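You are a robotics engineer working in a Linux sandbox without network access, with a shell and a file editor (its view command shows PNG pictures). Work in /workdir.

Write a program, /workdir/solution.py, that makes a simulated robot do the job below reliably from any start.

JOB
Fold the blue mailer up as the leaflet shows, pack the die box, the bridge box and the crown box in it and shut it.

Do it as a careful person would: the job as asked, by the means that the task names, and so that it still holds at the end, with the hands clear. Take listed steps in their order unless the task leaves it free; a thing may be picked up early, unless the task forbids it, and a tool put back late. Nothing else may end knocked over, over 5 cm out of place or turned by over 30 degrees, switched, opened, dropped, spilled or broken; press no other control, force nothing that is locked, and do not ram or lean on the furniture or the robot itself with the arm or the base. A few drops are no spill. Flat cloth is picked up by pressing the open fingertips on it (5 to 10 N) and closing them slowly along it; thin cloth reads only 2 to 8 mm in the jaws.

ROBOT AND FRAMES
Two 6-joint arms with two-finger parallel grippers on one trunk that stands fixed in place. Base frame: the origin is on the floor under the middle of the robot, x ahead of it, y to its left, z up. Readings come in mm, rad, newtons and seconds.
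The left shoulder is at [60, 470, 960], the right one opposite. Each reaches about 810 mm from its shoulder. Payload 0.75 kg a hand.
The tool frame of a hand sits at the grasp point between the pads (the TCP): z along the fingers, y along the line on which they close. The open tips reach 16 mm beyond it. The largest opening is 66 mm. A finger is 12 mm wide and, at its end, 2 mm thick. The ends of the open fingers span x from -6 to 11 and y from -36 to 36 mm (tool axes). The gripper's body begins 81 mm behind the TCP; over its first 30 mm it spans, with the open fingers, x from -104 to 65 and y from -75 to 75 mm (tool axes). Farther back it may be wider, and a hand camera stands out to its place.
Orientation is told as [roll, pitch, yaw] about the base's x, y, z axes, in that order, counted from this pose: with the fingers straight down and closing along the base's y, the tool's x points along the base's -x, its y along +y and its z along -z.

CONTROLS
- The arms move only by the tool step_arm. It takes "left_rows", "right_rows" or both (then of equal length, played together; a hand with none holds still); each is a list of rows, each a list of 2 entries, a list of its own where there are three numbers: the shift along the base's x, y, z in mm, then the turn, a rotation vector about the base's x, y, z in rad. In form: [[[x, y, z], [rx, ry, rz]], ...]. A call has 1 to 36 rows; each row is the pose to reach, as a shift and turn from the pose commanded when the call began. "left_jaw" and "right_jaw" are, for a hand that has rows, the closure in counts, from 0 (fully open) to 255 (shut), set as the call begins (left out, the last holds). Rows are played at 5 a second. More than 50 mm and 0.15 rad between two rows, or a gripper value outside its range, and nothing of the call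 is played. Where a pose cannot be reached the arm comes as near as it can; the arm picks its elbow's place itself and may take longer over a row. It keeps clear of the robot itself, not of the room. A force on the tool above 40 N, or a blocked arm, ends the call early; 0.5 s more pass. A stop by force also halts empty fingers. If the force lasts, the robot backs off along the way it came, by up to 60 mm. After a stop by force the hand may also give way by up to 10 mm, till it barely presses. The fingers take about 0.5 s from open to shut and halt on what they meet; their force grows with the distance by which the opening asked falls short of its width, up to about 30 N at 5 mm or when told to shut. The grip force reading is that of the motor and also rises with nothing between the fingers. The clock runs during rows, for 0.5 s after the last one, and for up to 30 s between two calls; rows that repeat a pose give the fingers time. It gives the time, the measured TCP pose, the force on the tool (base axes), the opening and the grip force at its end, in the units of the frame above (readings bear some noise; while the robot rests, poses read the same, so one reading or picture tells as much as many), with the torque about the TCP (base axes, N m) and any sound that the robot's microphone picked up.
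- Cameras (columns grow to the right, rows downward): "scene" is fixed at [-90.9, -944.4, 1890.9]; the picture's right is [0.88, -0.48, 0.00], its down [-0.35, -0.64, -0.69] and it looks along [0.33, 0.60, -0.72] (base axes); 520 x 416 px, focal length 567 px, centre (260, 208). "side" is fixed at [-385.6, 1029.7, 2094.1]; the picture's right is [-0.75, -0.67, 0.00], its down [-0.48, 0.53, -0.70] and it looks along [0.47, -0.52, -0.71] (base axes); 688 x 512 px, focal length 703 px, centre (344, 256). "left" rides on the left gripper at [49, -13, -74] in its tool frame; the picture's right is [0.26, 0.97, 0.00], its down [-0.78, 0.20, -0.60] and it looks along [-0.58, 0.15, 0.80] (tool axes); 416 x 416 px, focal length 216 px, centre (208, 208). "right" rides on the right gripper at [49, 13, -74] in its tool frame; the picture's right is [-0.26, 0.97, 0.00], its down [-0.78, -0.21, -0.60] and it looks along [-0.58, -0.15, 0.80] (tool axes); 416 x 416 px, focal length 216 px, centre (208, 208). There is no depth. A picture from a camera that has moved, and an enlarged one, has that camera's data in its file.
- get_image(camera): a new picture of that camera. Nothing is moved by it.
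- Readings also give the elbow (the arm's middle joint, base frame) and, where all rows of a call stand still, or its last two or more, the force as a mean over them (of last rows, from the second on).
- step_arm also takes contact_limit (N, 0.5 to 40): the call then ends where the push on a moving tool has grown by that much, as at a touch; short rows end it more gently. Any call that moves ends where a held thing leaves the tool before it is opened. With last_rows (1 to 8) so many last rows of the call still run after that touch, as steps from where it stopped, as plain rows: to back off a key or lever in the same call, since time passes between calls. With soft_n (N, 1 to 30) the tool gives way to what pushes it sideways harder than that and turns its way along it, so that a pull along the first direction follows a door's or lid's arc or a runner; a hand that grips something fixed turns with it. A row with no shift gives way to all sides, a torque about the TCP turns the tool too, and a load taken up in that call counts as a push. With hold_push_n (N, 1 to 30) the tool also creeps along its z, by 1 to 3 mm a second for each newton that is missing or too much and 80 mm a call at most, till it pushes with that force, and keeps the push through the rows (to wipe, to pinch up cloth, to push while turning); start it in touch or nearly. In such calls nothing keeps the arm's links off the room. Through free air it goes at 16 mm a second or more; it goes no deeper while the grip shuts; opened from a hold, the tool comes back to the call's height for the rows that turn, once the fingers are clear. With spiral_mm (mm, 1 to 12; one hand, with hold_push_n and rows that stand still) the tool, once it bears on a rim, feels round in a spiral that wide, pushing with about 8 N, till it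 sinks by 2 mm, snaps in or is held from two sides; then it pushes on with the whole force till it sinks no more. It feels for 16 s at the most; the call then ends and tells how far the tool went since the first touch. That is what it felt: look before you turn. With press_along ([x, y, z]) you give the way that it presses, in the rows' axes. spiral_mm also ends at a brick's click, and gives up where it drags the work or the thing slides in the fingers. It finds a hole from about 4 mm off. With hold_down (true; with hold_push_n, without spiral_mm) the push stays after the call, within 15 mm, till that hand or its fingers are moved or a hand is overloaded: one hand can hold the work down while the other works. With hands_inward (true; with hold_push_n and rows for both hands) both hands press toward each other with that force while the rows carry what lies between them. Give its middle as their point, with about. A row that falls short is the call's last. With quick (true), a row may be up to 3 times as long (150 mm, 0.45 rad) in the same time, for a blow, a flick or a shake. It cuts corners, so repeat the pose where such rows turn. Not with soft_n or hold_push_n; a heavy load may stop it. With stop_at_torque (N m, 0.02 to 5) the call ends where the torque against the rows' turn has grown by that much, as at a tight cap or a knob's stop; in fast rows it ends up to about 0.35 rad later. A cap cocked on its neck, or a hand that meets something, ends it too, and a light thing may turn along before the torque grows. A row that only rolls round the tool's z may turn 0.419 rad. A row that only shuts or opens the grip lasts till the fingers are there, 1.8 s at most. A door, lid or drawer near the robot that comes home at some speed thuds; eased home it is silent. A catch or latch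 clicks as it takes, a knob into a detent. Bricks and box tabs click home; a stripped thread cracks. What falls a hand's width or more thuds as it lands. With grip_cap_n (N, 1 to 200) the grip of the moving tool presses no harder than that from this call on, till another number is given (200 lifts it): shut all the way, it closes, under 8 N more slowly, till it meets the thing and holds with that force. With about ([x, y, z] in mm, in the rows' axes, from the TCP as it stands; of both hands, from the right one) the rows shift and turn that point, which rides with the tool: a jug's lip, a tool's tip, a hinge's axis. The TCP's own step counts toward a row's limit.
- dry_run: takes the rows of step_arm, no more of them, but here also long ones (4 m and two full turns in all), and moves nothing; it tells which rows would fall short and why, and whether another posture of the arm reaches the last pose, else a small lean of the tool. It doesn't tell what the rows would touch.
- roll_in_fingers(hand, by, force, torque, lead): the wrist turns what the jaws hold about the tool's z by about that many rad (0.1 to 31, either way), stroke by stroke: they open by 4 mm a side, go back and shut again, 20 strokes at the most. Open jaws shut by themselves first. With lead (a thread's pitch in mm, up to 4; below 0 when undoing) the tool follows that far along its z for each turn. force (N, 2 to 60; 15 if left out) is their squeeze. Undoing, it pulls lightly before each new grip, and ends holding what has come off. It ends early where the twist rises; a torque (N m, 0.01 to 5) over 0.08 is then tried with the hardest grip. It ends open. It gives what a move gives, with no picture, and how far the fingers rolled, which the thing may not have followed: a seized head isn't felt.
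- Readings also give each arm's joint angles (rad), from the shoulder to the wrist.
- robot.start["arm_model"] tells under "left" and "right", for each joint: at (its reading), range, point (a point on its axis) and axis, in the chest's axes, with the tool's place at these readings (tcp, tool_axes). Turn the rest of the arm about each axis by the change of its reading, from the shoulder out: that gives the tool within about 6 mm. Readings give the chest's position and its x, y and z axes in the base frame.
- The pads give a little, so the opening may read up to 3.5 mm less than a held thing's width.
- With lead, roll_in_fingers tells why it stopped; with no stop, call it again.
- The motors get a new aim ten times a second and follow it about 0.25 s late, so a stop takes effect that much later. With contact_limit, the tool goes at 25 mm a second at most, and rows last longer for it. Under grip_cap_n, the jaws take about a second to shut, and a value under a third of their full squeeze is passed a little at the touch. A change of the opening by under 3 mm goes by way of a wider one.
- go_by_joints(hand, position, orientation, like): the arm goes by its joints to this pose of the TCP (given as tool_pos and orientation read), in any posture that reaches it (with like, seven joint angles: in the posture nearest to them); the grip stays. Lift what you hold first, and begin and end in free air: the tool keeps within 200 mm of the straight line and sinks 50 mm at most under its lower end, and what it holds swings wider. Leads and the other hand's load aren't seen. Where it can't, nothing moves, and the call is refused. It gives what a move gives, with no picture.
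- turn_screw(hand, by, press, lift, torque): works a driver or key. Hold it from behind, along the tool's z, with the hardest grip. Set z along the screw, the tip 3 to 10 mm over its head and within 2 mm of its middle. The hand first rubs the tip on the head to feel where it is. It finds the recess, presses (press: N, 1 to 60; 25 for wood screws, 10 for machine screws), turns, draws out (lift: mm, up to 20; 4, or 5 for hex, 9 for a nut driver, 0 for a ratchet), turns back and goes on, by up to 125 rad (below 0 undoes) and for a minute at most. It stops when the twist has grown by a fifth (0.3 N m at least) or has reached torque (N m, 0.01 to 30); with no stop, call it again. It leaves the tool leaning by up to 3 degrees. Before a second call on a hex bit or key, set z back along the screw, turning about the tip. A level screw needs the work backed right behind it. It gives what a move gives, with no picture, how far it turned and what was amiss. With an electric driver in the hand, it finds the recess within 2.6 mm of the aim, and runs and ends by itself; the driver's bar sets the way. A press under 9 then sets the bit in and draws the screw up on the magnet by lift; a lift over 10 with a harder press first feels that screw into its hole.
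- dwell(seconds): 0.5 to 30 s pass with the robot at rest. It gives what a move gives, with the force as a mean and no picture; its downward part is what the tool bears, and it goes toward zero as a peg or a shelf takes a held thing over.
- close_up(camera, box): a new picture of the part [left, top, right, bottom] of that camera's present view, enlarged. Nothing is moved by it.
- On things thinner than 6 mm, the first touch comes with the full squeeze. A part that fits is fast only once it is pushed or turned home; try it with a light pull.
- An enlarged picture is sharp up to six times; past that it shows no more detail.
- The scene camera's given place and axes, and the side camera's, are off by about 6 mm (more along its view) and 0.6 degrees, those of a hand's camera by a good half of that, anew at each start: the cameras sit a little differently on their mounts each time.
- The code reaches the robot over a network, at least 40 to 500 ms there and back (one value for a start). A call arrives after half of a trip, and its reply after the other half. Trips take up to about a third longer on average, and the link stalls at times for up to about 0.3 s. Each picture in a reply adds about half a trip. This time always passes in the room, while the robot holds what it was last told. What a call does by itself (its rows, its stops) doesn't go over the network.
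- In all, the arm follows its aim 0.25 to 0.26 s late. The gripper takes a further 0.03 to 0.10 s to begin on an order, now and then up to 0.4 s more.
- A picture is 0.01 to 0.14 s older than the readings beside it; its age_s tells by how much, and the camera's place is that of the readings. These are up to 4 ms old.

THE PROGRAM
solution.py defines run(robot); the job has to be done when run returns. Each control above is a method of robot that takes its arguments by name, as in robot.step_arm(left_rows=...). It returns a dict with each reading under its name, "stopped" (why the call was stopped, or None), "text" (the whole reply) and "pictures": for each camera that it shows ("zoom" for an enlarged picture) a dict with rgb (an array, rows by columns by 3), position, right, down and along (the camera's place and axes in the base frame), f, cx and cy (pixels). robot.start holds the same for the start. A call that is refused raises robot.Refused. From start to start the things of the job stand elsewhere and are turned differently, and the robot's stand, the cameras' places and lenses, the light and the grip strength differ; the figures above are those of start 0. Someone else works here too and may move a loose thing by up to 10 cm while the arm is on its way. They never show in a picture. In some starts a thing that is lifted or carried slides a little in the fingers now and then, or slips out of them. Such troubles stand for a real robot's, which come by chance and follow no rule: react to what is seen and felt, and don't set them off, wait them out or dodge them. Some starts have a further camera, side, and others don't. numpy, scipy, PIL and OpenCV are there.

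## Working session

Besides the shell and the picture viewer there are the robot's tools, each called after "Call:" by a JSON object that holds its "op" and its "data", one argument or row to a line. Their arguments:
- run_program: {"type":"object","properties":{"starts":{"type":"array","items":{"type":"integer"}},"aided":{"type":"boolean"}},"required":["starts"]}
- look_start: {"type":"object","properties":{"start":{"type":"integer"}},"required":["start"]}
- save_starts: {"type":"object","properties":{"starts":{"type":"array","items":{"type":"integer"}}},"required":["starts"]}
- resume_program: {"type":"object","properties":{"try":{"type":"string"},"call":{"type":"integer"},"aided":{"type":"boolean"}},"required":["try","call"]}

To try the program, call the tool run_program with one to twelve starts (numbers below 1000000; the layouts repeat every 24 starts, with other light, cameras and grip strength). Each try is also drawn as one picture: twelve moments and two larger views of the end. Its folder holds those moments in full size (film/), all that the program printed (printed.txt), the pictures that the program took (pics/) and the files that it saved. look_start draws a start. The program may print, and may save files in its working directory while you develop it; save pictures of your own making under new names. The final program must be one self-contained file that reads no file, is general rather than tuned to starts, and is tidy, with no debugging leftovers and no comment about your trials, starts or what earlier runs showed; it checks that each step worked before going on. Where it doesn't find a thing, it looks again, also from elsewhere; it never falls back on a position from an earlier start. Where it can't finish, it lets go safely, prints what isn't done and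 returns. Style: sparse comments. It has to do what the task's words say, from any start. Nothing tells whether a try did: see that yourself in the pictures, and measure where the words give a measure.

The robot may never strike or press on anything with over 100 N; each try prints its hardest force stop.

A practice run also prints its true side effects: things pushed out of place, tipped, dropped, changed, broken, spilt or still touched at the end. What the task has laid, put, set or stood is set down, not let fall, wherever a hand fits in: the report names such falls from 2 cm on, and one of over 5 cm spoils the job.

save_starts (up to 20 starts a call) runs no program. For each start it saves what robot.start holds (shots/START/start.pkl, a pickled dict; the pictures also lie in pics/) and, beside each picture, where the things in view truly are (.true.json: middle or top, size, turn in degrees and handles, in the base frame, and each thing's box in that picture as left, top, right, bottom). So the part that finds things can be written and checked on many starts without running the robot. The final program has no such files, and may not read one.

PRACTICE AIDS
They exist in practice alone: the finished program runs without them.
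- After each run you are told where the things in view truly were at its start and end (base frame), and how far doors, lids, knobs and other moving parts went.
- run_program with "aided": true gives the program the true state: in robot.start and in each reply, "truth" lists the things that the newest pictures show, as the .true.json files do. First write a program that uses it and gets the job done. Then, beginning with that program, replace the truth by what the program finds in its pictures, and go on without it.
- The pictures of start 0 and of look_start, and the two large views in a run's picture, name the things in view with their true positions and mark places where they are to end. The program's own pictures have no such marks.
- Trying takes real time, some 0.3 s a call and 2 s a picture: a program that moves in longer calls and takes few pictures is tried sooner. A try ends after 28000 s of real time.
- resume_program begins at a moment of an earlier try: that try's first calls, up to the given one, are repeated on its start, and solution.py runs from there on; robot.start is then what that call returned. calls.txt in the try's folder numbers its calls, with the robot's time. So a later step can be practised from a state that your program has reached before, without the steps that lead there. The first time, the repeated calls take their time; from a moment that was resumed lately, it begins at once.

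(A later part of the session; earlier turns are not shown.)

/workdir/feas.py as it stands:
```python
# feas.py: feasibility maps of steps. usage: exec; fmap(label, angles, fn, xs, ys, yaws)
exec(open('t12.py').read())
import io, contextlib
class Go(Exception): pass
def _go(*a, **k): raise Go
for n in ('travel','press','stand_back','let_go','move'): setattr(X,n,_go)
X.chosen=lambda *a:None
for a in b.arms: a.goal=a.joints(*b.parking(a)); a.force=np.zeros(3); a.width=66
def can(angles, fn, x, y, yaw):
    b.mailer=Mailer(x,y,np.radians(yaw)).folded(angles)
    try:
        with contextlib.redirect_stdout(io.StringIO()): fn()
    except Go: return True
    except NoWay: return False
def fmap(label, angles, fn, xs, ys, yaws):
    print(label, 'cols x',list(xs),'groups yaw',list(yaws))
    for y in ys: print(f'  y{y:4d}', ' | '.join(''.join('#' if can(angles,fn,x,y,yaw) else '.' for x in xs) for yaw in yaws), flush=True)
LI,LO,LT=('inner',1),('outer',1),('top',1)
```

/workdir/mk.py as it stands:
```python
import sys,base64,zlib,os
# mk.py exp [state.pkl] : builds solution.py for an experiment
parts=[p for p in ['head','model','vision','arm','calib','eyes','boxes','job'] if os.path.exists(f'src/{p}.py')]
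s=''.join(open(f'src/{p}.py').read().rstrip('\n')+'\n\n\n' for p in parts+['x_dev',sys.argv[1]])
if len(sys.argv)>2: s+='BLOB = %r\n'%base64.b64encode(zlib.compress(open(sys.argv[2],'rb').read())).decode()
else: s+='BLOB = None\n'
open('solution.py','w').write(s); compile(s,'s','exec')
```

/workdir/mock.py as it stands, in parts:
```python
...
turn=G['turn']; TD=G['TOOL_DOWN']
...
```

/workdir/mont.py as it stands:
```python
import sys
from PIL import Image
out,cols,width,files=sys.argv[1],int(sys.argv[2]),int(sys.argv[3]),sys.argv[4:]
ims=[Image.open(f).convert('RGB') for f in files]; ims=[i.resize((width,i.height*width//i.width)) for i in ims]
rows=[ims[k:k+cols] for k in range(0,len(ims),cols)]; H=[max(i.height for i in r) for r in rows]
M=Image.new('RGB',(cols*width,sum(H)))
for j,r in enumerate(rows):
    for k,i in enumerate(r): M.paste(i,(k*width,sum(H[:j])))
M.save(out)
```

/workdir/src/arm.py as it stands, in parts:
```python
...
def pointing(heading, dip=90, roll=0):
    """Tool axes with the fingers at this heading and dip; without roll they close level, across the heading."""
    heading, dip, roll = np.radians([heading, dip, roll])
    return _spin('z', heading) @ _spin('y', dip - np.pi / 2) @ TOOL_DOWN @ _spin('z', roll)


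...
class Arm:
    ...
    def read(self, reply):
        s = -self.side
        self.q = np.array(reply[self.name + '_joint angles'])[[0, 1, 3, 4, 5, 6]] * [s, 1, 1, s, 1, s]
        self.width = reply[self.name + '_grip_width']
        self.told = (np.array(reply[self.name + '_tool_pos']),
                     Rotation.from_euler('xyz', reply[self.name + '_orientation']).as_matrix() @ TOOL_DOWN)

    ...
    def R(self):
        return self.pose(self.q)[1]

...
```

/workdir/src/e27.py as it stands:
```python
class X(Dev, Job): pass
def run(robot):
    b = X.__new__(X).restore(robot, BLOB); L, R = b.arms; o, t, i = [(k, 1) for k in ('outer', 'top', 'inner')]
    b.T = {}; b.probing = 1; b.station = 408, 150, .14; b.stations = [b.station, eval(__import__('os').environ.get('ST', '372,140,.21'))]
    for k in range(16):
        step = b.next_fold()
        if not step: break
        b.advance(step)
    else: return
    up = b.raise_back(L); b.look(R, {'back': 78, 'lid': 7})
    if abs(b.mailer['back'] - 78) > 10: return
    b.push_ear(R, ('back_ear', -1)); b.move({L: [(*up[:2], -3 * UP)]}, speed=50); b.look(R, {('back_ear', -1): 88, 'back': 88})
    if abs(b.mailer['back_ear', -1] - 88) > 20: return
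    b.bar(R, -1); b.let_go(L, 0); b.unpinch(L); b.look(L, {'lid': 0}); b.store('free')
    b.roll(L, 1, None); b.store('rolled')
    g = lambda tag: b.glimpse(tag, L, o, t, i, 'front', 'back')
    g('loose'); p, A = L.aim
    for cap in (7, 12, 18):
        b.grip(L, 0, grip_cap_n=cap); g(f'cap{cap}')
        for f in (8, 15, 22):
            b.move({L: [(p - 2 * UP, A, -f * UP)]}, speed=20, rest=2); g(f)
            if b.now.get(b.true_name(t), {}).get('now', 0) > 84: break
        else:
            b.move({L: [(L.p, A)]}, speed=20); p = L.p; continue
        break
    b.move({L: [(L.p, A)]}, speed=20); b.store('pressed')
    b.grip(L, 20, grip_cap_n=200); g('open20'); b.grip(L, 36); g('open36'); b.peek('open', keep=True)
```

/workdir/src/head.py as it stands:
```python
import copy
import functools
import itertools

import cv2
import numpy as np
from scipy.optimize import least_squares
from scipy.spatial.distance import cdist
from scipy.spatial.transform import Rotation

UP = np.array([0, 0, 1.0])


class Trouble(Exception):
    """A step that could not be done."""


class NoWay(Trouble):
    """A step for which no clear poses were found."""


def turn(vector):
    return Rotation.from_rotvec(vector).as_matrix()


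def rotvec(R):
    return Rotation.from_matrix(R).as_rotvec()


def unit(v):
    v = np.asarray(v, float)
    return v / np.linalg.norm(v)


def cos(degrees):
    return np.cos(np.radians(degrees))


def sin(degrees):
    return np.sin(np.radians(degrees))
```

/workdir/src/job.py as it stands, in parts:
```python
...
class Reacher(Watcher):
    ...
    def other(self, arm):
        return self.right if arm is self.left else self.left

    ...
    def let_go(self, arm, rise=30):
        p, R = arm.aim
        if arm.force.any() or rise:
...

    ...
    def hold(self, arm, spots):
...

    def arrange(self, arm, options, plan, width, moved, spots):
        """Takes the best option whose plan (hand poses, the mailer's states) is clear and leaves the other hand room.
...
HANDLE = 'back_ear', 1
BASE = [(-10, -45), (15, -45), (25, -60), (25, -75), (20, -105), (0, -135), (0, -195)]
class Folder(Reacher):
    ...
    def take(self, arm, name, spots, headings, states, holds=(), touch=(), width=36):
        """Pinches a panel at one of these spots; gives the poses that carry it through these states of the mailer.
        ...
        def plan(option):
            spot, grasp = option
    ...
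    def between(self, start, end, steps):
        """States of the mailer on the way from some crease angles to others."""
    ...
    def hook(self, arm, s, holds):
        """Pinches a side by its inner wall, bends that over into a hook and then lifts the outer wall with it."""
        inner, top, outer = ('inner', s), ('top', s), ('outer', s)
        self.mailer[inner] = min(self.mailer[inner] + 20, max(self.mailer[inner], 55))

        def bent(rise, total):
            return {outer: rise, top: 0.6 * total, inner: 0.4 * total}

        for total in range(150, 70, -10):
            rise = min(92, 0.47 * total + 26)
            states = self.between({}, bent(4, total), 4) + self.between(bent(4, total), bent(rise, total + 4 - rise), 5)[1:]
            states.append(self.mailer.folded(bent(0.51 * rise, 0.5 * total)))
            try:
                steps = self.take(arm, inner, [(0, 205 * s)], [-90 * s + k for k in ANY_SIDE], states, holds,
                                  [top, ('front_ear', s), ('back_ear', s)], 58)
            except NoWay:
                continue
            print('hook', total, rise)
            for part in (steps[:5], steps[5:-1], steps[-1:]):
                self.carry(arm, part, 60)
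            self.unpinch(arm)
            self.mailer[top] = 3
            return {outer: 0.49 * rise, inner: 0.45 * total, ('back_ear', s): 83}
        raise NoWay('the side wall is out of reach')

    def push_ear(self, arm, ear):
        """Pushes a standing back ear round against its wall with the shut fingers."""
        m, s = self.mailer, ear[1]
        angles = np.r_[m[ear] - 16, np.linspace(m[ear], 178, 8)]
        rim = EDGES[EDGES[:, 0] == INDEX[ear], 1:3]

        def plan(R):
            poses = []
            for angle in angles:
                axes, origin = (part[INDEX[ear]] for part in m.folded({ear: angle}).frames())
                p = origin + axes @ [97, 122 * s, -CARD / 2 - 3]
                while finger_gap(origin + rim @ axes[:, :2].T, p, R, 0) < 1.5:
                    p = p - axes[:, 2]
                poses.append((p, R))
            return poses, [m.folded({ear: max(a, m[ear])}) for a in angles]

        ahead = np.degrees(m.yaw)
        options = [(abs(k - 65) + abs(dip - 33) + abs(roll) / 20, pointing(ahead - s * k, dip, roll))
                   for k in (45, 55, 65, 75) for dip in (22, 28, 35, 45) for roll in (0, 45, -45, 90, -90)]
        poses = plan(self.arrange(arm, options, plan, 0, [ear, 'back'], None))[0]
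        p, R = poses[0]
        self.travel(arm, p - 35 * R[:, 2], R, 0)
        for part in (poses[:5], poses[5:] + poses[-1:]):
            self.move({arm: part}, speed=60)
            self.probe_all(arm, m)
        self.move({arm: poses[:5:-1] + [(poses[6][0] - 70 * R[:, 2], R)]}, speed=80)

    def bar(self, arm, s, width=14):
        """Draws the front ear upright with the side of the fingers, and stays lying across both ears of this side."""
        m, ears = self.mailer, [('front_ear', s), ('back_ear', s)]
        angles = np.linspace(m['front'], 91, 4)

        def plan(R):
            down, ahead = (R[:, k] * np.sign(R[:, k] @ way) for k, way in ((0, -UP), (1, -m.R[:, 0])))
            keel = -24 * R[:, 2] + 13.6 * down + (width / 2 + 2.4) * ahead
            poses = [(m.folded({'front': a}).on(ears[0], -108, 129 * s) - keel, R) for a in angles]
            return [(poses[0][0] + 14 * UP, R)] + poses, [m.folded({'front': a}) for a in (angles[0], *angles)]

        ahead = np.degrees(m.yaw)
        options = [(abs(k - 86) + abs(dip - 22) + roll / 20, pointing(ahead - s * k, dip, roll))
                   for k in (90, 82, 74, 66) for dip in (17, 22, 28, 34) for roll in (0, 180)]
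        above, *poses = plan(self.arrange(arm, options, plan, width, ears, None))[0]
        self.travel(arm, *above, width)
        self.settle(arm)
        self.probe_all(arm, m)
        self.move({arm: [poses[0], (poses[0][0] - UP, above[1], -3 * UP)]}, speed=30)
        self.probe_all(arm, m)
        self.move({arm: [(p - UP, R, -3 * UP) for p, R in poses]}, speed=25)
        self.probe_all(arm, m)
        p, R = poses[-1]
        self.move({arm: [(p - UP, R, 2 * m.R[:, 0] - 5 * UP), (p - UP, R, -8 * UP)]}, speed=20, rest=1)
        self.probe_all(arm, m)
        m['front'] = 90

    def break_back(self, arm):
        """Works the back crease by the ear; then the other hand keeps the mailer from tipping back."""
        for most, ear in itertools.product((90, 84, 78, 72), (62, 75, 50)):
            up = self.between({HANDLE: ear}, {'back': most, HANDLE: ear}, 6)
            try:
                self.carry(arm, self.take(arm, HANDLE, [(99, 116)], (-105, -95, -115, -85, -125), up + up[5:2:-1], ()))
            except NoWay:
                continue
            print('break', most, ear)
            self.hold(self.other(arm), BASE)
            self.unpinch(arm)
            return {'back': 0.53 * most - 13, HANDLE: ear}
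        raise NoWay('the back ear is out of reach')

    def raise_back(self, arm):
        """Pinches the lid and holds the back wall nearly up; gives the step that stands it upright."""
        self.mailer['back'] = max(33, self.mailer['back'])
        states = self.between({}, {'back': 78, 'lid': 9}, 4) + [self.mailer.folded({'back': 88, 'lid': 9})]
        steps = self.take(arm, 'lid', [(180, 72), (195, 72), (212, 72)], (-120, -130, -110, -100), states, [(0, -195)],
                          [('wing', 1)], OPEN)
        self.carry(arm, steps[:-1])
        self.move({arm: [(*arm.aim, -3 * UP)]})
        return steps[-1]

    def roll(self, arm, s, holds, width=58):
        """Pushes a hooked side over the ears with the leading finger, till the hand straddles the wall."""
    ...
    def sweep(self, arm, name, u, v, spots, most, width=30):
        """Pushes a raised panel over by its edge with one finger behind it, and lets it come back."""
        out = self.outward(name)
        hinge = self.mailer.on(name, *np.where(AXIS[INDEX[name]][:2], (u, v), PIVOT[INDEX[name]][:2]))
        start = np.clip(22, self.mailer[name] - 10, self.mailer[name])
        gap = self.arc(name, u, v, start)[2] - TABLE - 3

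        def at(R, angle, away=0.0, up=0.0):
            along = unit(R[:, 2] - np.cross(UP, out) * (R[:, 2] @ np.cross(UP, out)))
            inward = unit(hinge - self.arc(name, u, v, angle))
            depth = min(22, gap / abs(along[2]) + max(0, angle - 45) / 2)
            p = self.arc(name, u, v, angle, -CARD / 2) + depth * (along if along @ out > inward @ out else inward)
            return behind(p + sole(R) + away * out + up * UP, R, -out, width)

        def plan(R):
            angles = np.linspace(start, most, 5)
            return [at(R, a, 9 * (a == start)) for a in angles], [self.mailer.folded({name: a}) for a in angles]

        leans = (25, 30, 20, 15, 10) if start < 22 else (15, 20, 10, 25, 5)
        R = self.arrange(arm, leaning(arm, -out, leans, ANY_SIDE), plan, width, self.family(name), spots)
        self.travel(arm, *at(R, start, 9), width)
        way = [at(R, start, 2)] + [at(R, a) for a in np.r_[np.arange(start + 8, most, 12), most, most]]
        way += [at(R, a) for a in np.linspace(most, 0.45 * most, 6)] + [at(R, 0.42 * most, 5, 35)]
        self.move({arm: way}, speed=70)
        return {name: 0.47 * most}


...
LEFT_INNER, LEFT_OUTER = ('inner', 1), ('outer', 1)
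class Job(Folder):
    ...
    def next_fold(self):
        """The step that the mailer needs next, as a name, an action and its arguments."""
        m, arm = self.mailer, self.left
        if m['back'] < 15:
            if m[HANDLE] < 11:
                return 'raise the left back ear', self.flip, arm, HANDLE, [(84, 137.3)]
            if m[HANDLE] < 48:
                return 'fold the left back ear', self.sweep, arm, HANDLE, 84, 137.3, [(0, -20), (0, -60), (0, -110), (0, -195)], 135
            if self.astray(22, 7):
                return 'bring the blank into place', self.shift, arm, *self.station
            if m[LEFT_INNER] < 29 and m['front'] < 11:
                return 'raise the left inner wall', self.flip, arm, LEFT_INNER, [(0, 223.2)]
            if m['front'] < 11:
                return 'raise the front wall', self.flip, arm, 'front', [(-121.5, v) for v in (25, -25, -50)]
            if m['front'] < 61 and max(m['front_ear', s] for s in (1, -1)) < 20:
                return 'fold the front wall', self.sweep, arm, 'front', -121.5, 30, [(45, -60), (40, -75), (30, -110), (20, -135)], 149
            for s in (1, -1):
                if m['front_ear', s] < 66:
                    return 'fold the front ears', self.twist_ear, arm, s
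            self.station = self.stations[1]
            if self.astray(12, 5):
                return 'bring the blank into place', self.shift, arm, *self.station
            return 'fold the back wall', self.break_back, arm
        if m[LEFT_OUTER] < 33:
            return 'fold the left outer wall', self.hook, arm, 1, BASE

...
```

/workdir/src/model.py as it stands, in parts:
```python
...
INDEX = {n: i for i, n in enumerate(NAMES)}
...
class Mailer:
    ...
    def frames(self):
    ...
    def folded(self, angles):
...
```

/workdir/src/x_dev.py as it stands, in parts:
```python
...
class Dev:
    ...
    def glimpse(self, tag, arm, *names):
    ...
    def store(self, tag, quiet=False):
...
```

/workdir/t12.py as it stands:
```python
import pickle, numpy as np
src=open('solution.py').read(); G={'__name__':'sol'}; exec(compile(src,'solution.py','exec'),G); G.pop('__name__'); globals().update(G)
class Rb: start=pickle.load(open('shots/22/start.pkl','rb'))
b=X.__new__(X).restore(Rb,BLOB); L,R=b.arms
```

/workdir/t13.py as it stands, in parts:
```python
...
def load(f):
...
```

Call:
{"op": "resume_program", "data": {
  "try": "071_start22",
  "call": 92,
  "aided": true
}}

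```text
start 22: the program crashed; ended at 538 s after 148 calls; force stops 0; side effects: case mailer right front ear is still touched; picture: runs/072_start22/film.png
truly, at the start (base frame, mm): blue mailer middle [374.0, 163.0, 741.0], turned -80.0 degrees; die box middle [587.0, -188.0, 755.0], turned -87.0 degrees; blue mailer inside top [378.0, 164.0, 743.0], turned -80.0 degrees; bridge box middle [502.0, -183.0, 754.0], turned -94.0 degrees; crown box middle [422.0, -178.0, 754.0], turned -100.0 degrees; blue mailer front wall middle [286.0, 148.0, 741.0], turned to 0.0 degrees (shut 90.0, open 0.0); blue mailer right front ear middle [306.0, 40.0, 741.0], turned to -0.0 degrees (shut 90.0, open 0.0); blue mailer right outer wall middle [395.0, 44.0, 741.0], turned to -0.0 degrees (shut 90.0, open 0.0); blue mailer right wall top middle [401.0, 9.0, 741.0], turned to 0.0 degrees (shut 90.0, open 0.0); blue mailer back wall middle [461.0, 179.0, 741.0], turned to 0.0 degrees (shut 90.0, open 0.0); blue mailer left front ear middle [268.0, 256.0, 741.0], turned to -0.0 degrees (shut 90.0, open 0.0); blue mailer right back ear middle [479.0, 70.0, 741.0], turned to 0.0 degrees (shut 90.0, open 0.0); blue mailer left outer wall middle [353.0, 282.0, 741.0], turned to -0.0 degrees (shut 90.0, open 0.0); blue mailer right inner wall middle [407.0, -26.0, 741.0], turned to 0.0 degrees (shut 90.0, open 0.0); blue mailer left wall top middle [346.0, 318.0, 741.0], turned to 0.0 degrees (shut 90.0, open 0.0); blue mailer left back ear middle [441.0, 287.0, 741.0], turned to 0.0 degrees (shut 90.0, open 0.0)
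truly, at the end (base frame, mm): blue mailer middle [352.0, 155.0, 747.0], turned -71.0 degrees; die box middle [587.0, -188.0, 755.0], turned -87.0 degrees; blue mailer inside top [356.0, 156.0, 749.0], turned -71.0 degrees; bridge box middle [502.0, -183.0, 754.0], turned -94.0 degrees; crown box middle [421.0, -184.0, 754.0], turned -96.0 degrees; blue mailer right front ear middle [353.0, 55.0, 772.0], turned to 72.4 degrees (shut 90.0, open 0.0); blue mailer right back ear middle [442.0, 94.0, 781.0], turned to 92.0 degrees (shut 90.0, open 0.0); blue mailer right outer wall middle [392.0, 40.0, 741.0], turned to 3.8 degrees (shut 90.0, open 0.0); blue mailer right wall top middle [403.0, 6.0, 741.0], turned to -0.1 degrees (shut 90.0, open 0.0); blue mailer front wall middle [301.0, 134.0, 779.0], turned to 91.6 degrees (shut 90.0, open 0.0); blue mailer right inner wall middle [415.0, -27.0, 742.0], turned to 0.2 degrees (shut 90.0, open 0.0); blue mailer left front ear middle [296.0, 224.0, 783.0], turned to 86.2 degrees (shut 90.0, open 0.0); blue mailer back wall middle [431.0, 180.0, 767.0], turned to 38.2 degrees (shut 90.0, open 0.0); blue mailer left inner wall middle [304.0, 296.0, 819.0], turned to 62.6 degrees (shut 90.0, open 0.0); blue mailer left back ear middle [385.0, 266.0, 790.0], turned to 60.9 degrees (shut 90.0, open 0.0); blue mailer left outer wall middle [314.0, 265.0, 769.0], turned to 24.7 degrees (shut 90.0, open 0.0)
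truly, parts that move: blue mailer front wall turns from 90 (shut) to 0 (open) degrees: 0 at the start, 0 to 91.7 on the way, 91.6 at the end; blue mailer right front ear turns from 90 (shut) to 0 (open) degrees: -0 at the start, -1.4 to 151.4 on the way, 72.4 at the end; blue mailer right outer wall turns from 90 (shut) to 0 (open) degrees: -0 at the start, -0.9 to 4.7 on the way, 3.8 at the end; blue mailer right wall top turns from 90 (shut) to 0 (open) degrees: 0 at the start, -0.5 to 1.2 on the way, -0.1 at the end; blue mailer back wall turns from 90 (shut) to 0 (open) degrees: 0 at the start, -0.2 to 81 on the way, 38.2 at the end; blue mailer left front ear turns from 90 (shut) to 0 (open) degrees: -0 at the start, -1.3 to 157.2 on the way, 86.2 at the end; blue mailer right back ear turns from 90 (shut) to 0 (open) degrees: 0 at the start, 0 to 172 on the way, 92 at the end; blue mailer left outer wall turns from 90 (shut) to 0 (open) degrees: -0 at the start, -0.4 to 92.3 on the way, 24.7 at the end
joints': 10})
       Counter({'the joints': 10})
       Counter({'the joints': 7, "finger ('front_ear', 1)": 3})
       Counter({'the joints': 10})
       Counter({'the joints': 10})
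break 78 75
  saw z10 #176 t398 [372.5 146.9] 11.0 e[ 0.5 -1.1  0.5] -0.0 0.79 ba=28
fold the left outer wall
       Counter({'the joints': 18})
     left z[0.0, -0.69, -0.72]>[-0.0, 0.45, -0.89] x[-1.  0.  0.] other at[   0.  -195.     4.7] z[0.33, 0.55, -0.77] gap 42
hook 140 91.8
  saw z11 #193 t438 [374.  148.1] 10.6 e[ 1.  -0.9 -0.5] -0.4 0.75 fr=64 lo=44 lt=3 li=65
     left z[-0.42, -0.87, -0.27]>[0.06, -0.87, -0.5] x[-0.7  0.5 -0.5] other at[  -0.4 -196.     4.7] z[0.32, 0.56, -0.77] gap 91
  saw z12 #205 t463 [373.7 147.6] 10.7 e[ 0.7 -1.4  0.5] -0.3 0.63 ba=78 li=8(11) lo=44(31)
     right z[0.37, 0.8, -0.47]>[0.37, 0.8, -0.47] x[-0.2 -0.4 -0.9] other at[ 73.7  72.2 122. ] z[-0.03, -0.87, -0.5] gap 106
  saw z13 #216 t491 [368.9 148.9] 10.1 e[ 0.9 -2.1 -0.5] -0.9 0.61 ba=87(81) li=8(18) lo=44(22) rbe=92?
     right z[-0.0, 0.93, -0.37]>[-0.0, 0.93, -0.37] x[-0.  -0.4 -0.9] other at[ 55.9  70.8 123. ] z[0.07, -0.87, -0.5] gap 104
  saw z14 #232 t520 [359.6 151.6] 16.6 e[ 6.6 -3.4 -6.5] -2.4 0.14 fr=88(91) ba=87(38) li=-3? rfe=80(73)
  saw z15 #232 t520 [352.  152.8] 18.9 e[-1.  -2.2 -6.5] -0.1 0.19 ba=88(38) rfe=80(73)
  saw z16 #236 t528 [364.5 150.8] 15.0 e[11.5 -4.2 -6.5] -4.0 0.11 fr=87(92) ba=87(38) li=-3(6) rfe=80(73)
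  saw z17 #236 t528 [350.2 165. ] 18.7 e[-2.8 10.  -6.5] -0.3 0.22 ba=87(38) li=-0(6) lt=-2? li=60? rfe=80(73) ro=-1(4)
  saw z18 #240 t536 [366.7 155. ] 14.3 e[14.7 -0.  -5.5] -4.7 0.09 ba=87(38) lfe=82(86) lo=44(25) lt=3? li=65(63) rfe=81(72)
  saw z19 #240 t536 [348.8 164.5] 18.4 e[-3.2  9.5 -5.5] -0.6 0.20 fr=92 ba=86(38) lo=40(25) rfe=81(72)
Traceback (most recent call last):
  File "solution.py", line 1601, in run
    b.bar(R, -1); b.let_go(L, 0); b.unpinch(L); b.look(L, {'lid': 0}); b.store('free')
                                                ~~~~~~^^^^^^^^^^^^^^^
  File "solution.py", line 1501, in look
    m = super().look(*a, **k); self.store(str(self.calls), quiet=True); return m
  File "solution.py", line 1053, in look
    raise Trouble('the mailer was lost from sight')
<run_path>.Trouble: the mailer was lost from sight
```

```bash
cd /workdir; head -14 runs/072_start22/printed.txt | cut -c1-170; python mont.py m.png 1 1500 runs/072_start22/z12_look.png runs/072_start22/z13_look.png runs/072_start22/z14_look.png
```

```text
raise the front wall
  shut #97 at[-86.6  25.7  -0.5] e[ 1.9  0.7 -0.7] F[ 1. -1. 24.] w63.9 [412.0, 152.0, 742.0] 0.1
  flip #99 at[-72.8  27.1  25.2] e[ 2.5  2.1 -3.1] F[-5. -0. 19.] w62.0 [414.0, 151.0, 741.0] 51.2
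  saw z5 #105 t239 [410.6 150.2] 9.1 e[ 0.6 -1.8 -0.5] 0.1 0.73 fr=20(23)
fold the front wall
     left z[0.16, 0.34, -0.93]>[0.16, 0.34, -0.93] x[-0.1  0.9  0.3] other at[  20.  -135.     8.8] z[0.09, 0.7, -0.71] gap 36
  saw z6 #115 t262 [414.6 150.8] 7.8 e[ 0.6 -1.2 -0.5] -0.2 0.77 fr=69
fold the front ears
     left z[0.03, -0.0, -1.0]>[0.03, 0.0, -1.0] x[ 0. -1.  0.] other at[  10.  -195.     3.6] z[0.32, 0.27, -0.91] gap 70
  saw z7 #132 t306 [414.3 151.2] 7.9 e[ 0.3 -1.8 -0.5] -0.1 0.76 lfe=79 lt=-4(-0)
fold the front ears
     left z[0.03, -0.26, -0.97]>[0.13, 0.24, -0.96] x[ 0.   1.  -0.3] other at[  10.  -195.     9.4] z[0.39, 0.66, -0.64] gap 38
  saw z8 #149 t346 [414.3 152.2] 8.1 e[ 0.3 -1.8 -0.5] 0.1 0.81 lt=-5(-0) li=29? rfe=79
bring the blank into place
```

View /workdir/m.png

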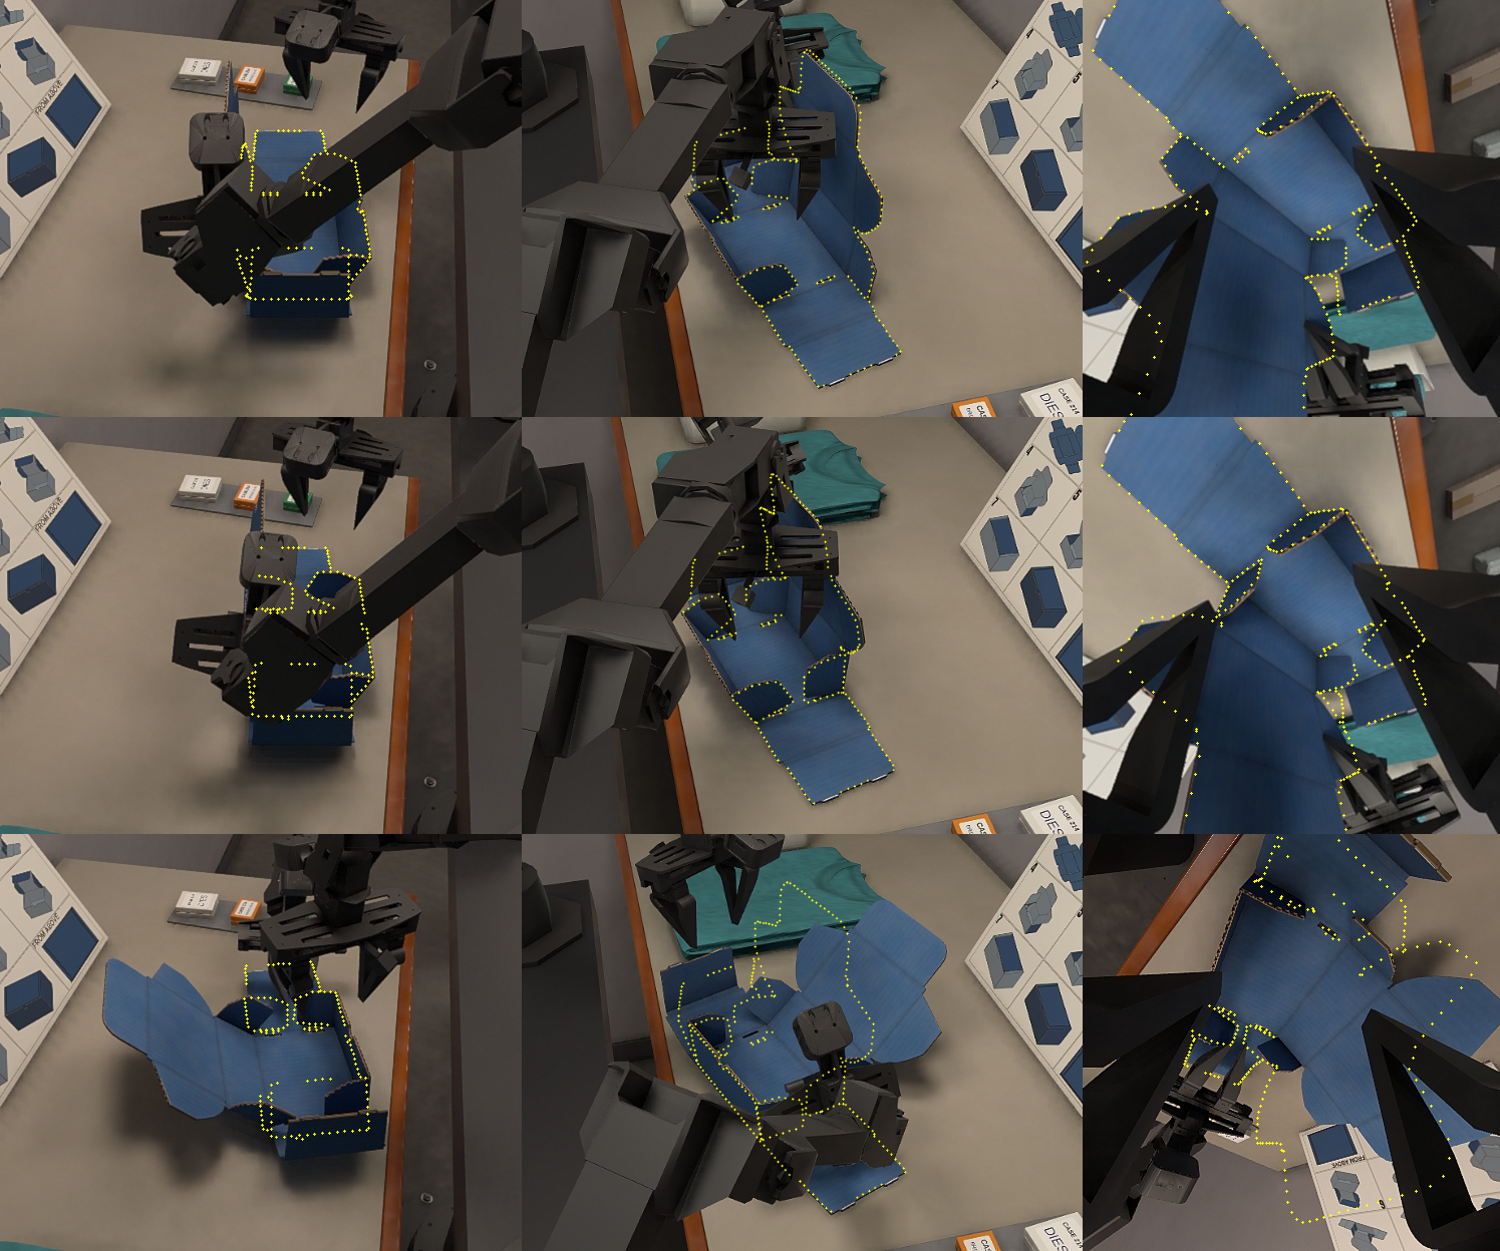

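```bash
cd /workdir; cat t18.py | head -30; python - <<'E'
import json,glob
names={}
for s in range(24):
    T={}
    for f in glob.glob(f'shots/{s}/pics/*.true.json'):
        d=json.load(open(f)); d=d if isinstance(d,list) else d.get('things',d)
        for t in d: T[t['name']]=t
    for n,t in T.items():
        if 'mailer' not in n: names.setdefault(n,[]).append((s,t.get('centre',t.get('top')),t.get('size'),t.get('yaw')))
for n,v in names.items(): print(n,len(v),v[0], v[-1])
E
```

```text
import json,glob,numpy as np
exec(open('src/head.py').read()); exec(open('src/model.py').read())
from scipy.spatial.distance import cdist
def things(s):
    T={}
    for f in glob.glob(f'shots/{s}/pics/*.true.json'):
        d=json.load(open(f)); d=d if isinstance(d,list) else d.get('things',d)
        for t in d: T[t['name']]=t
    return T
if __name__=='__main__':
  T=things(0); print([ (k,{a:b for a,b in t.items() if a not in('name','box')}) for k,t in T.items() if 'mailer' not in k])
  for s in range(24):
    T=things(s); m=T.get('blue mailer',{})
    print(s,m.get('centre'),m.get('yaw',0)+90,*[(T[k]['centre'][:2],T[k]['yaw']) if k in T else None for k in('crown box','bridge box','die box')])
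die box 24 (0, [529.0, -16.0, 755.0], [50.0, 62.0, 20.0], -60.0) (23, [330.0, -138.0, 755.0], [50.0, 62.0, 20.0], 87.0)
bridge box 24 (0, [452.0, -51.0, 754.0], [56.0, 38.0, 18.0], -66.0) (23, [413.0, -152.0, 754.0], [56.0, 38.0, 18.0], 80.0)
crown box 24 (0, [379.0, -84.0, 754.0], [40.0, 40.0, 18.0], -72.0) (23, [492.0, -165.0, 754.0], [40.0, 40.0, 18.0], 74.0)
dispatch board 12 (4, [463.0, -171.0, 742.0], [85.0, 240.0, 5.0], -59.0) (23, [409.0, -151.0, 742.0], [85.0, 240.0, 5.0], 81.0)
```

```bash
cd /workdir; python mont.py m.png 4 420 $(for s in 0 3 7 19 21 14 5 10; do ls shots/$s/pics/*scene.png; done)
```

```text
(no output)
```

View /workdir/m.png

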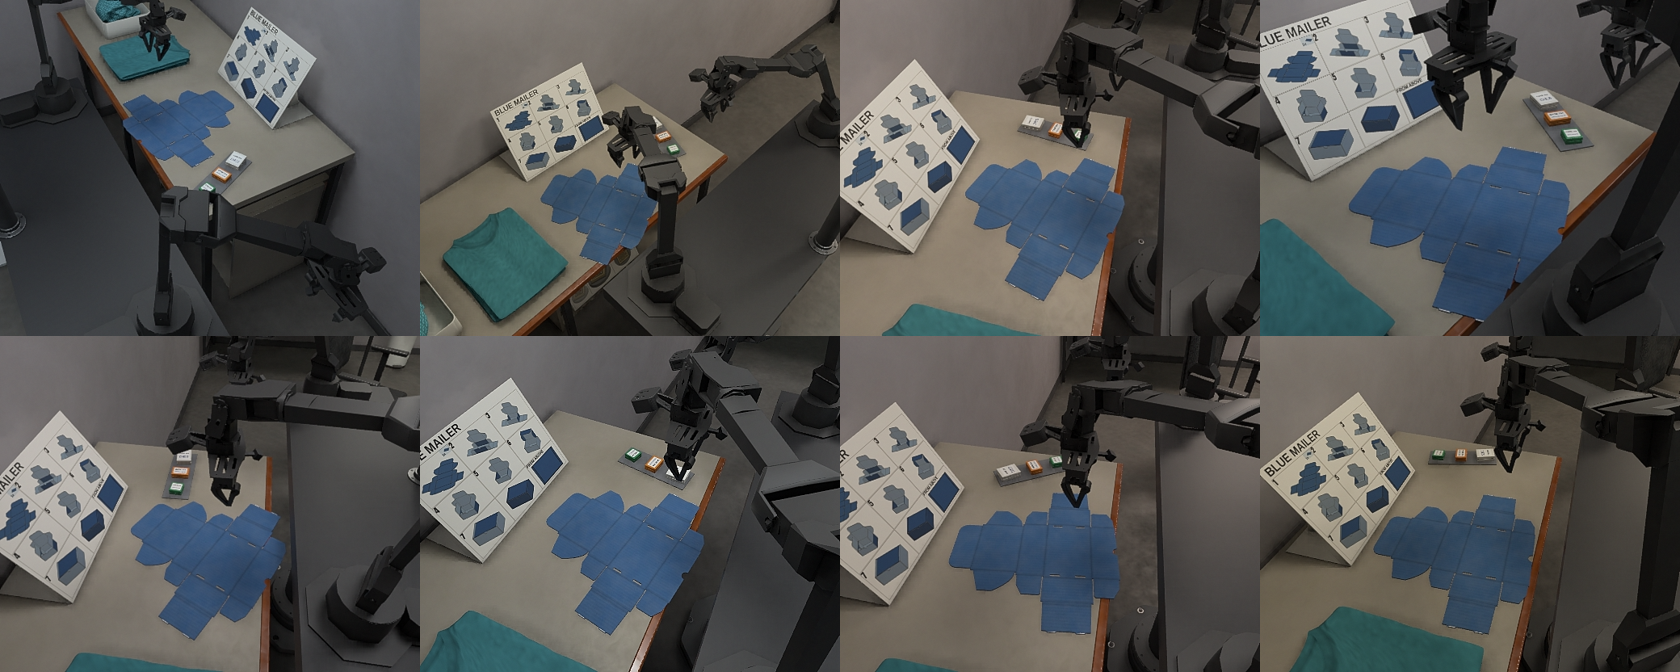

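```bash
cd /workdir; python - <<'E'
s=open('src/job.py').read()
s=s.replace("if m[HANDLE] < 48:","if m[HANDLE] < 79:").replace("(0, -110), (0, -195)], 135","(0, -110), (0, -195)], 176")
s=s.replace("return {name: 0.47 * most}","return {name: 0.53 * most - 8}")
s=s.replace("(90, 84, 78, 72), (62, 75, 50))","(90, 84, 78, 72), (80, 72))")
s=s.replace("return {'back': 0.53 * most - 13, HANDLE: ear}","return {'back': 0.53 * most - 13, HANDLE: 86}")
s=s.replace("{'back': 78, 'lid': 9}, 4) + [self.mailer.folded({'back': 88, 'lid': 9})]","{'back': 78, 'lid': 11}, 4) + [self.mailer.folded({'back': 89, 'lid': 13})]")
s=s.replace("(p - UP, R, 2 * m.R[:, 0] - 5 * UP), (p - UP, R, -8 * UP)]","(p - UP, R, 2 * m.R[:, 0] - 5 * UP), (p - UP, R, m.R[:, 0] - 16 * UP)]")
s=s.replace("{outer: 0.49 * rise, inner: 0.45 * total, ('back_ear', s): 83}","{outer: 0.49 * rise, inner: 0.45 * total}")
open('src/job.py','w').write(s)
s=open('src/x_dev.py').read()
s+='''    def dev_things(self):
        out = []
        for c, yaw, size in (((507, -183, 745), -93, (85, 240)), ((587, -188, 765), -87, (50, 62)), ((502, -183, 763), -94, (56, 38)), ((422, -178, 763), -100, (40, 40))):
            g = np.mgrid[-.5:.5:complex(size[0] // 10 + 2), -.5:.5:complex(size[1] // 10 + 2)].reshape(2, -1).T * size
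            out.append(c + g @ turn([0, 0, np.radians(yaw)])[:, :2].T)
        self.things = np.vstack(out)
'''
open('src/x_dev.py','w').write(s)
s=open('src/e27.py').read()
s=s.replace("b.probing = 1;","b.dev_things(); b.probing = 1;").replace("'lid': 7","'lid': 11")
s=s.replace("b.bar(R, -1); b.let_go(L, 0);","b.bar(R, -1); b.glimpse('bar', R, 'front', 'back', 'lid', ('front_ear', -1), ('back_ear', -1)); b.store('bar'); b.let_go(L, 0);")
open('src/e27.py','w').write(s)
E
python mk.py e27 runs/065_start22/../066_start22/state_37.pkl; python mock.py 2>&1| grep -v "look t\|near ('inner" | cut -c1-150 | tail -32
```

```text
     left z[0.03, -0.26, -0.97]>[0.13, 0.24, -0.96] x[ 0.   1.  -0.3] other at[  10.  -195.     8.2] z[0.12, 0.63, -0.77] gap 35
bring the blank into place
fold the back wall
       Counter({'the joints': 3, 'the platform': 3, "body ('front_ear', 1)": 2, 'the table': 1, 'body front': 1})
       Counter({'the joints': 10})
       Counter({"body ('front_ear', 1)": 3, 'the platform': 3, 'the joints': 2, 'the table': 1, 'body front': 1})
       Counter({'the joints': 9, "finger ('front_ear', 1)": 1})
       Counter({"body ('front_ear', 1)": 3, 'the platform': 3, 'the joints': 2, 'the table': 1, 'body front': 1})
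       Counter({'the joints': 10})
break 72 80
fold the left outer wall
       Counter({'the joints': 18})
     left z[0.0, -0.57, -0.82]>[0.0, 0.45, -0.89] x[-1. -0.  0.] other at[   0.  -195.     4.7] z[0.34, 0.54, -0.77] gap 42
hook 140 91.8
     left z[-0.42, -0.87, -0.28]>[0.1, -0.87, -0.49] x[-0.7  0.5 -0.5] other at[   0.  -195.     4.7] z[0.34, 0.54, -0.77] gap 86
       Counter({'the joints': 40, "body ('wing', -1)": 19, 'the table': 16, "finger ('wing', -1)": 4, "finger ('front_ear', -1)": 1})
Traceback (most recent call last):
  File "/workdir/mock.py", line 80, in <module>
    G['run'](robot)
    ~~~~~~~~^^^^^^^
  File "solution.py", line 1605, in run
    b.push_ear(R, ('back_ear', -1)); b.move({L: [(*up[:2], -3 * UP)]}, speed=50); b.look(R, {('back_ear', -1): 88, 'back': 88})
    ~~~~~~~~~~^^^^^^^^^^^^^^^^^^^^^
  File "solution.py", line 1239, in push_ear
    poses = plan(self.arrange(arm, options, plan, 0, [ear, 'back'], None))[0]
                 ~~~~~~~~~~~~^^^^^^^^^^^^^^^^^^^^^^^^^^^^^^^^^^^^^^^^^^^^
  File "solution.py", line 1518, in arrange
    try: return super().arrange(*a)
                ~~~~~~~~~~~~~~~^^^^
  File "solution.py", line 1118, in arrange
    raise NoWay(f'the hands cannot get at the {moved[0]}')
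sol.NoWay: the hands cannot get at the ('back_ear', -1)
```

```bash
cd /workdir; python - <<'E'
s=open('src/job.py').read()
s=s.replace("(-105, -95, -115, -85, -125), up + up[5:2:-1], ()))","(-105, -115, -125, -135, -145), up + up[5:2:-1],\n                                          BASE if self.mailer['back'] > 15 else ()))")
s=s.replace("            self.hold(self.other(arm), BASE)\n","            if not self.other(arm).force.any():\n                self.hold(self.other(arm), BASE)\n")
s=s.replace("        if m[LEFT_OUTER] < 33:","        if m['back'] < 25 and m[LEFT_OUTER] < 33:\n            return 'fold the back wall', self.break_back, arm\n        if m[LEFT_OUTER] < 33:")
s=s.replace("{'back': 78, 'lid': 11}, 4)","{'back': 70, 'lid': 10}, 4)")
s=s.replace("for k in (45, 55, 65, 75) for dip in (22, 28, 35, 45)","for k in (45, 52, 59, 66, 75) for dip in (22, 28, 35, 45)")
open('src/job.py','w').write(s)
E
sed -i "s/'back': 78, 'lid': 11/'back': 70, 'lid': 10/; s/\['back'\] - 78/['back'] - 70/" src/e27.py
python mk.py e27 runs/066_start22/state_37.pkl
cat > t31.py <<'E'
exec(open('feas.py').read())
import sys
xs,ys,yaws=(350,365,380,395),(120,160,200),(0,10,20)
FE={('front_ear',1):79,('front_ear',-1):79,'front':66}
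A={HANDLE:86,LI:35,**FE}; H={**A,LI:65,LO:44}
def bb():
    for most in (90,84,78):
        up=b.between({HANDLE:80},{'back':most,HANDLE:80},6)
        try: b.take(L,HANDLE,[(99,116)],(-105,-115,-125,-135,-145),up,BASE)
        except NoWay: pass
        break
    raise NoWay
if sys.argv[1]=='a':
  fmap('break',A,lambda:b.break_back(L),xs,ys,yaws)
  fmap('break2 90',{**A,'back':21},bb,xs,ys,yaws)
  fmap('hook',{**A,'back':30},lambda:b.hook(L,1,BASE),xs,ys,yaws)
  fmap('raise',{**H,'back':30},lambda:b.raise_back(L),xs,ys,yaws)
else:
  fmap('push ear',{**H,'back':70,'lid':10},lambda:b.push_ear(R,('back_ear',-1)),xs,ys,yaws)
  U={**H,'back':88,'lid':12,('back_ear',-1):88}
  fmap('bar',U,lambda:b.bar(R,-1),xs,ys,yaws)
  fmap('roll',{**U,'front':90,'lid':2,'back':85},lambda:b.roll(L,1,()),xs,ys,yaws)
E
(timeout 500 python t31.py a > m1.txt 2>&1 & timeout 500 python t31.py b > m2.txt 2>&1; wait); cat m1.txt m2.txt
```

```text
break cols x [350, 365, 380, 395] groups yaw [0, 10, 20]
  y 120 ##.. | #### | ####
  y 160 .##. | #### | ####
  y 200 .... | #### | ####
break2 90 cols x [350, 365, 380, 395] groups yaw [0, 10, 20]
  y 120 ###. | #### | ####
  y 160 #### | #### | ####
  y 200 ..## | #### | ####
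hook cols x [350, 365, 380, 395] groups yaw [0, 10, 20]
  y 120 #### | #### | ####
  y 160 #### | #### | ####
  y 200 #### | #### | ####
raise cols x [350, 365, 380, 395] groups yaw [0, 10, 20]
  y 120 #### | #### | ####
  y 160 #### | #### | ####
  y 200 ###. | #### | ####
push ear cols x [350, 365, 380, 395] groups yaw [0, 10, 20]
  y 120 .... | .... | ....
  y 160 .... | .... | ....
  y 200 .... | .... | ....
bar cols x [350, 365, 380, 395] groups yaw [0, 10, 20]
  y 120 #### | #### | ####
  y 160 #### | #### | ####
  y 200 #### | #### | ####
roll cols x [350, 365, 380, 395] groups yaw [0, 10, 20]
  y 120 #### | #### | ####
  y 160 #### | #### | ####
  y 200 #### | #### | ####
```

```bash
cd /workdir; cat > t32.py <<'E'
exec(open('feas.py').read())
import collections
FE={('front_ear',1):79,('front_ear',-1):79,'front':66}
A={HANDLE:86,LI:35,**FE}; H={**A,LI:65,LO:44}
for back,lid in ((70,10),(70,5),(78,7),(78,10),(84,7),(84,12),(88,12)):
    ok=can({**H,'back':back,'lid':lid},lambda:b.push_ear(R,('back_ear',-1)),372,140,12)
    print(back,lid,ok,dict(collections.Counter(b.whys)))
E
python t32.py
```

```text
70 10 False {"body ('wing', -1)": 23, 'the table': 22, 'the joints': 53, "finger ('wing', -1)": 2}
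70 5 True {"body ('wing', -1)": 13, 'the table': 9, 'the joints': 10, "finger ('wing', -1)": 1, None: 1}
78 7 True {"body ('wing', -1)": 3, None: 1}
78 10 True {"body ('wing', -1)": 8, "finger ('wing', -1)": 1, 'the joints': 3, 'the table': 3, "body ('front_ear', -1)": 1, None: 1}
84 7 False {"body ('wing', -1)": 26, "finger ('wing', -1)": 12, 'the joints': 45, "finger ('front_ear', -1)": 3, 'the table': 13, "body ('front_ear', -1)": 1}
84 12 False {"body ('wing', -1)": 29, "finger ('wing', -1)": 9, 'the joints': 45, "finger ('front_ear', -1)": 3, 'the table': 13, "body ('front_ear', -1)": 1}
88 12 False {"body ('wing', -1)": 32, 'the joints': 45, "finger ('front_ear', -1)": 8, "finger ('wing', -1)": 6, "body ('front_ear', -1)": 1, 'the table': 8}
```

```bash
cd /workdir; python - <<'E'
s=open('src/job.py').read()
a=s.index("        options = [(abs(k - 65) + abs(dip - 33)"); b=s.index("        poses = plan(self.arrange(arm, options, plan, 0, [ear, 'back'], None))[0]")
s=s[:a].replace("""        ahead = np.degrees(m.yaw)
        options = [(abs(k - 65)""","X")+'''        options = [(abs(k - 95) / 2 + abs(dip - 34) + abs(roll) / 20, m.frames()[0][INDEX['back']] @ pointing(-s * k, dip, roll))
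                   for k in (85, 95, 105, 115, 125) for dip in (28, 34, 40, 46) for roll in (0, 45, -45, 90, -90, 135, -135)]
'''+s[b:]
s=s.replace("""        ahead = np.degrees(m.yaw)
        options = [(abs(k - 95)""","        options = [(abs(k - 95)")
open('src/job.py','w').write(s)
E
python mk.py e27 runs/066_start22/state_37.pkl
cat > t32.py <<'E'
exec(open('feas.py').read())
import collections
FE={('front_ear',1):79,('front_ear',-1):79,'front':66}
A={HANDLE:86,LI:35,**FE}; H={**A,LI:65,LO:44}
X.chosen=lambda s,arm,poses,*a: setattr(s,'z',np.round(poses[0][1][:,2]@s.mailer.R,2).tolist()+np.round(poses[0][1][:,0]@s.mailer.R,1).tolist())
for back,lid in ((35,5),(45,8),(55,8),(65,10)):
  for pl in ((372,140,12),(385,200,12),(360,140,20),(380,160,3)):
    ok=can({**H,'back':back,'lid':lid},lambda:b.push_ear(R,('back_ear',-1)),*pl)
    print(back,lid,pl,ok and b.z,dict(collections.Counter(b.whys)))
E
python t32.py | cut -c1-200
```

```text
35 5 (372, 140, 12) False {'the joints': 138, 'the table': 2}
35 5 (385, 200, 12) False {'the joints': 140}
35 5 (360, 140, 20) False {'the joints': 139, 'the table': 1}
35 5 (380, 160, 3) False {'the joints': 140}
45 8 (372, 140, 12) False {'the joints': 135, 'the table': 5}
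45 8 (385, 200, 12) False {'the joints': 140}
45 8 (360, 140, 20) False {'the joints': 138, 'the table': 2}
45 8 (380, 160, 3) False {'the joints': 137, 'the table': 3}
55 8 (372, 140, 12) False {'the joints': 138, 'the table': 2}
55 8 (385, 200, 12) False {'the joints': 140}
55 8 (360, 140, 20) False {'the joints': 137, 'the table': 3}
55 8 (380, 160, 3) False {'the table': 23, 'the joints': 113, "body ('wing', -1)": 4}
65 10 (372, 140, 12) False {'the table': 14, 'the joints': 119, "body ('wing', -1)": 7}
65 10 (385, 200, 12) False {'the joints': 140}
65 10 (360, 140, 20) False {'the joints': 137, 'the table': 3}
65 10 (380, 160, 3) False {'the table': 24, 'the joints': 110, "body ('wing', -1)": 6}
```

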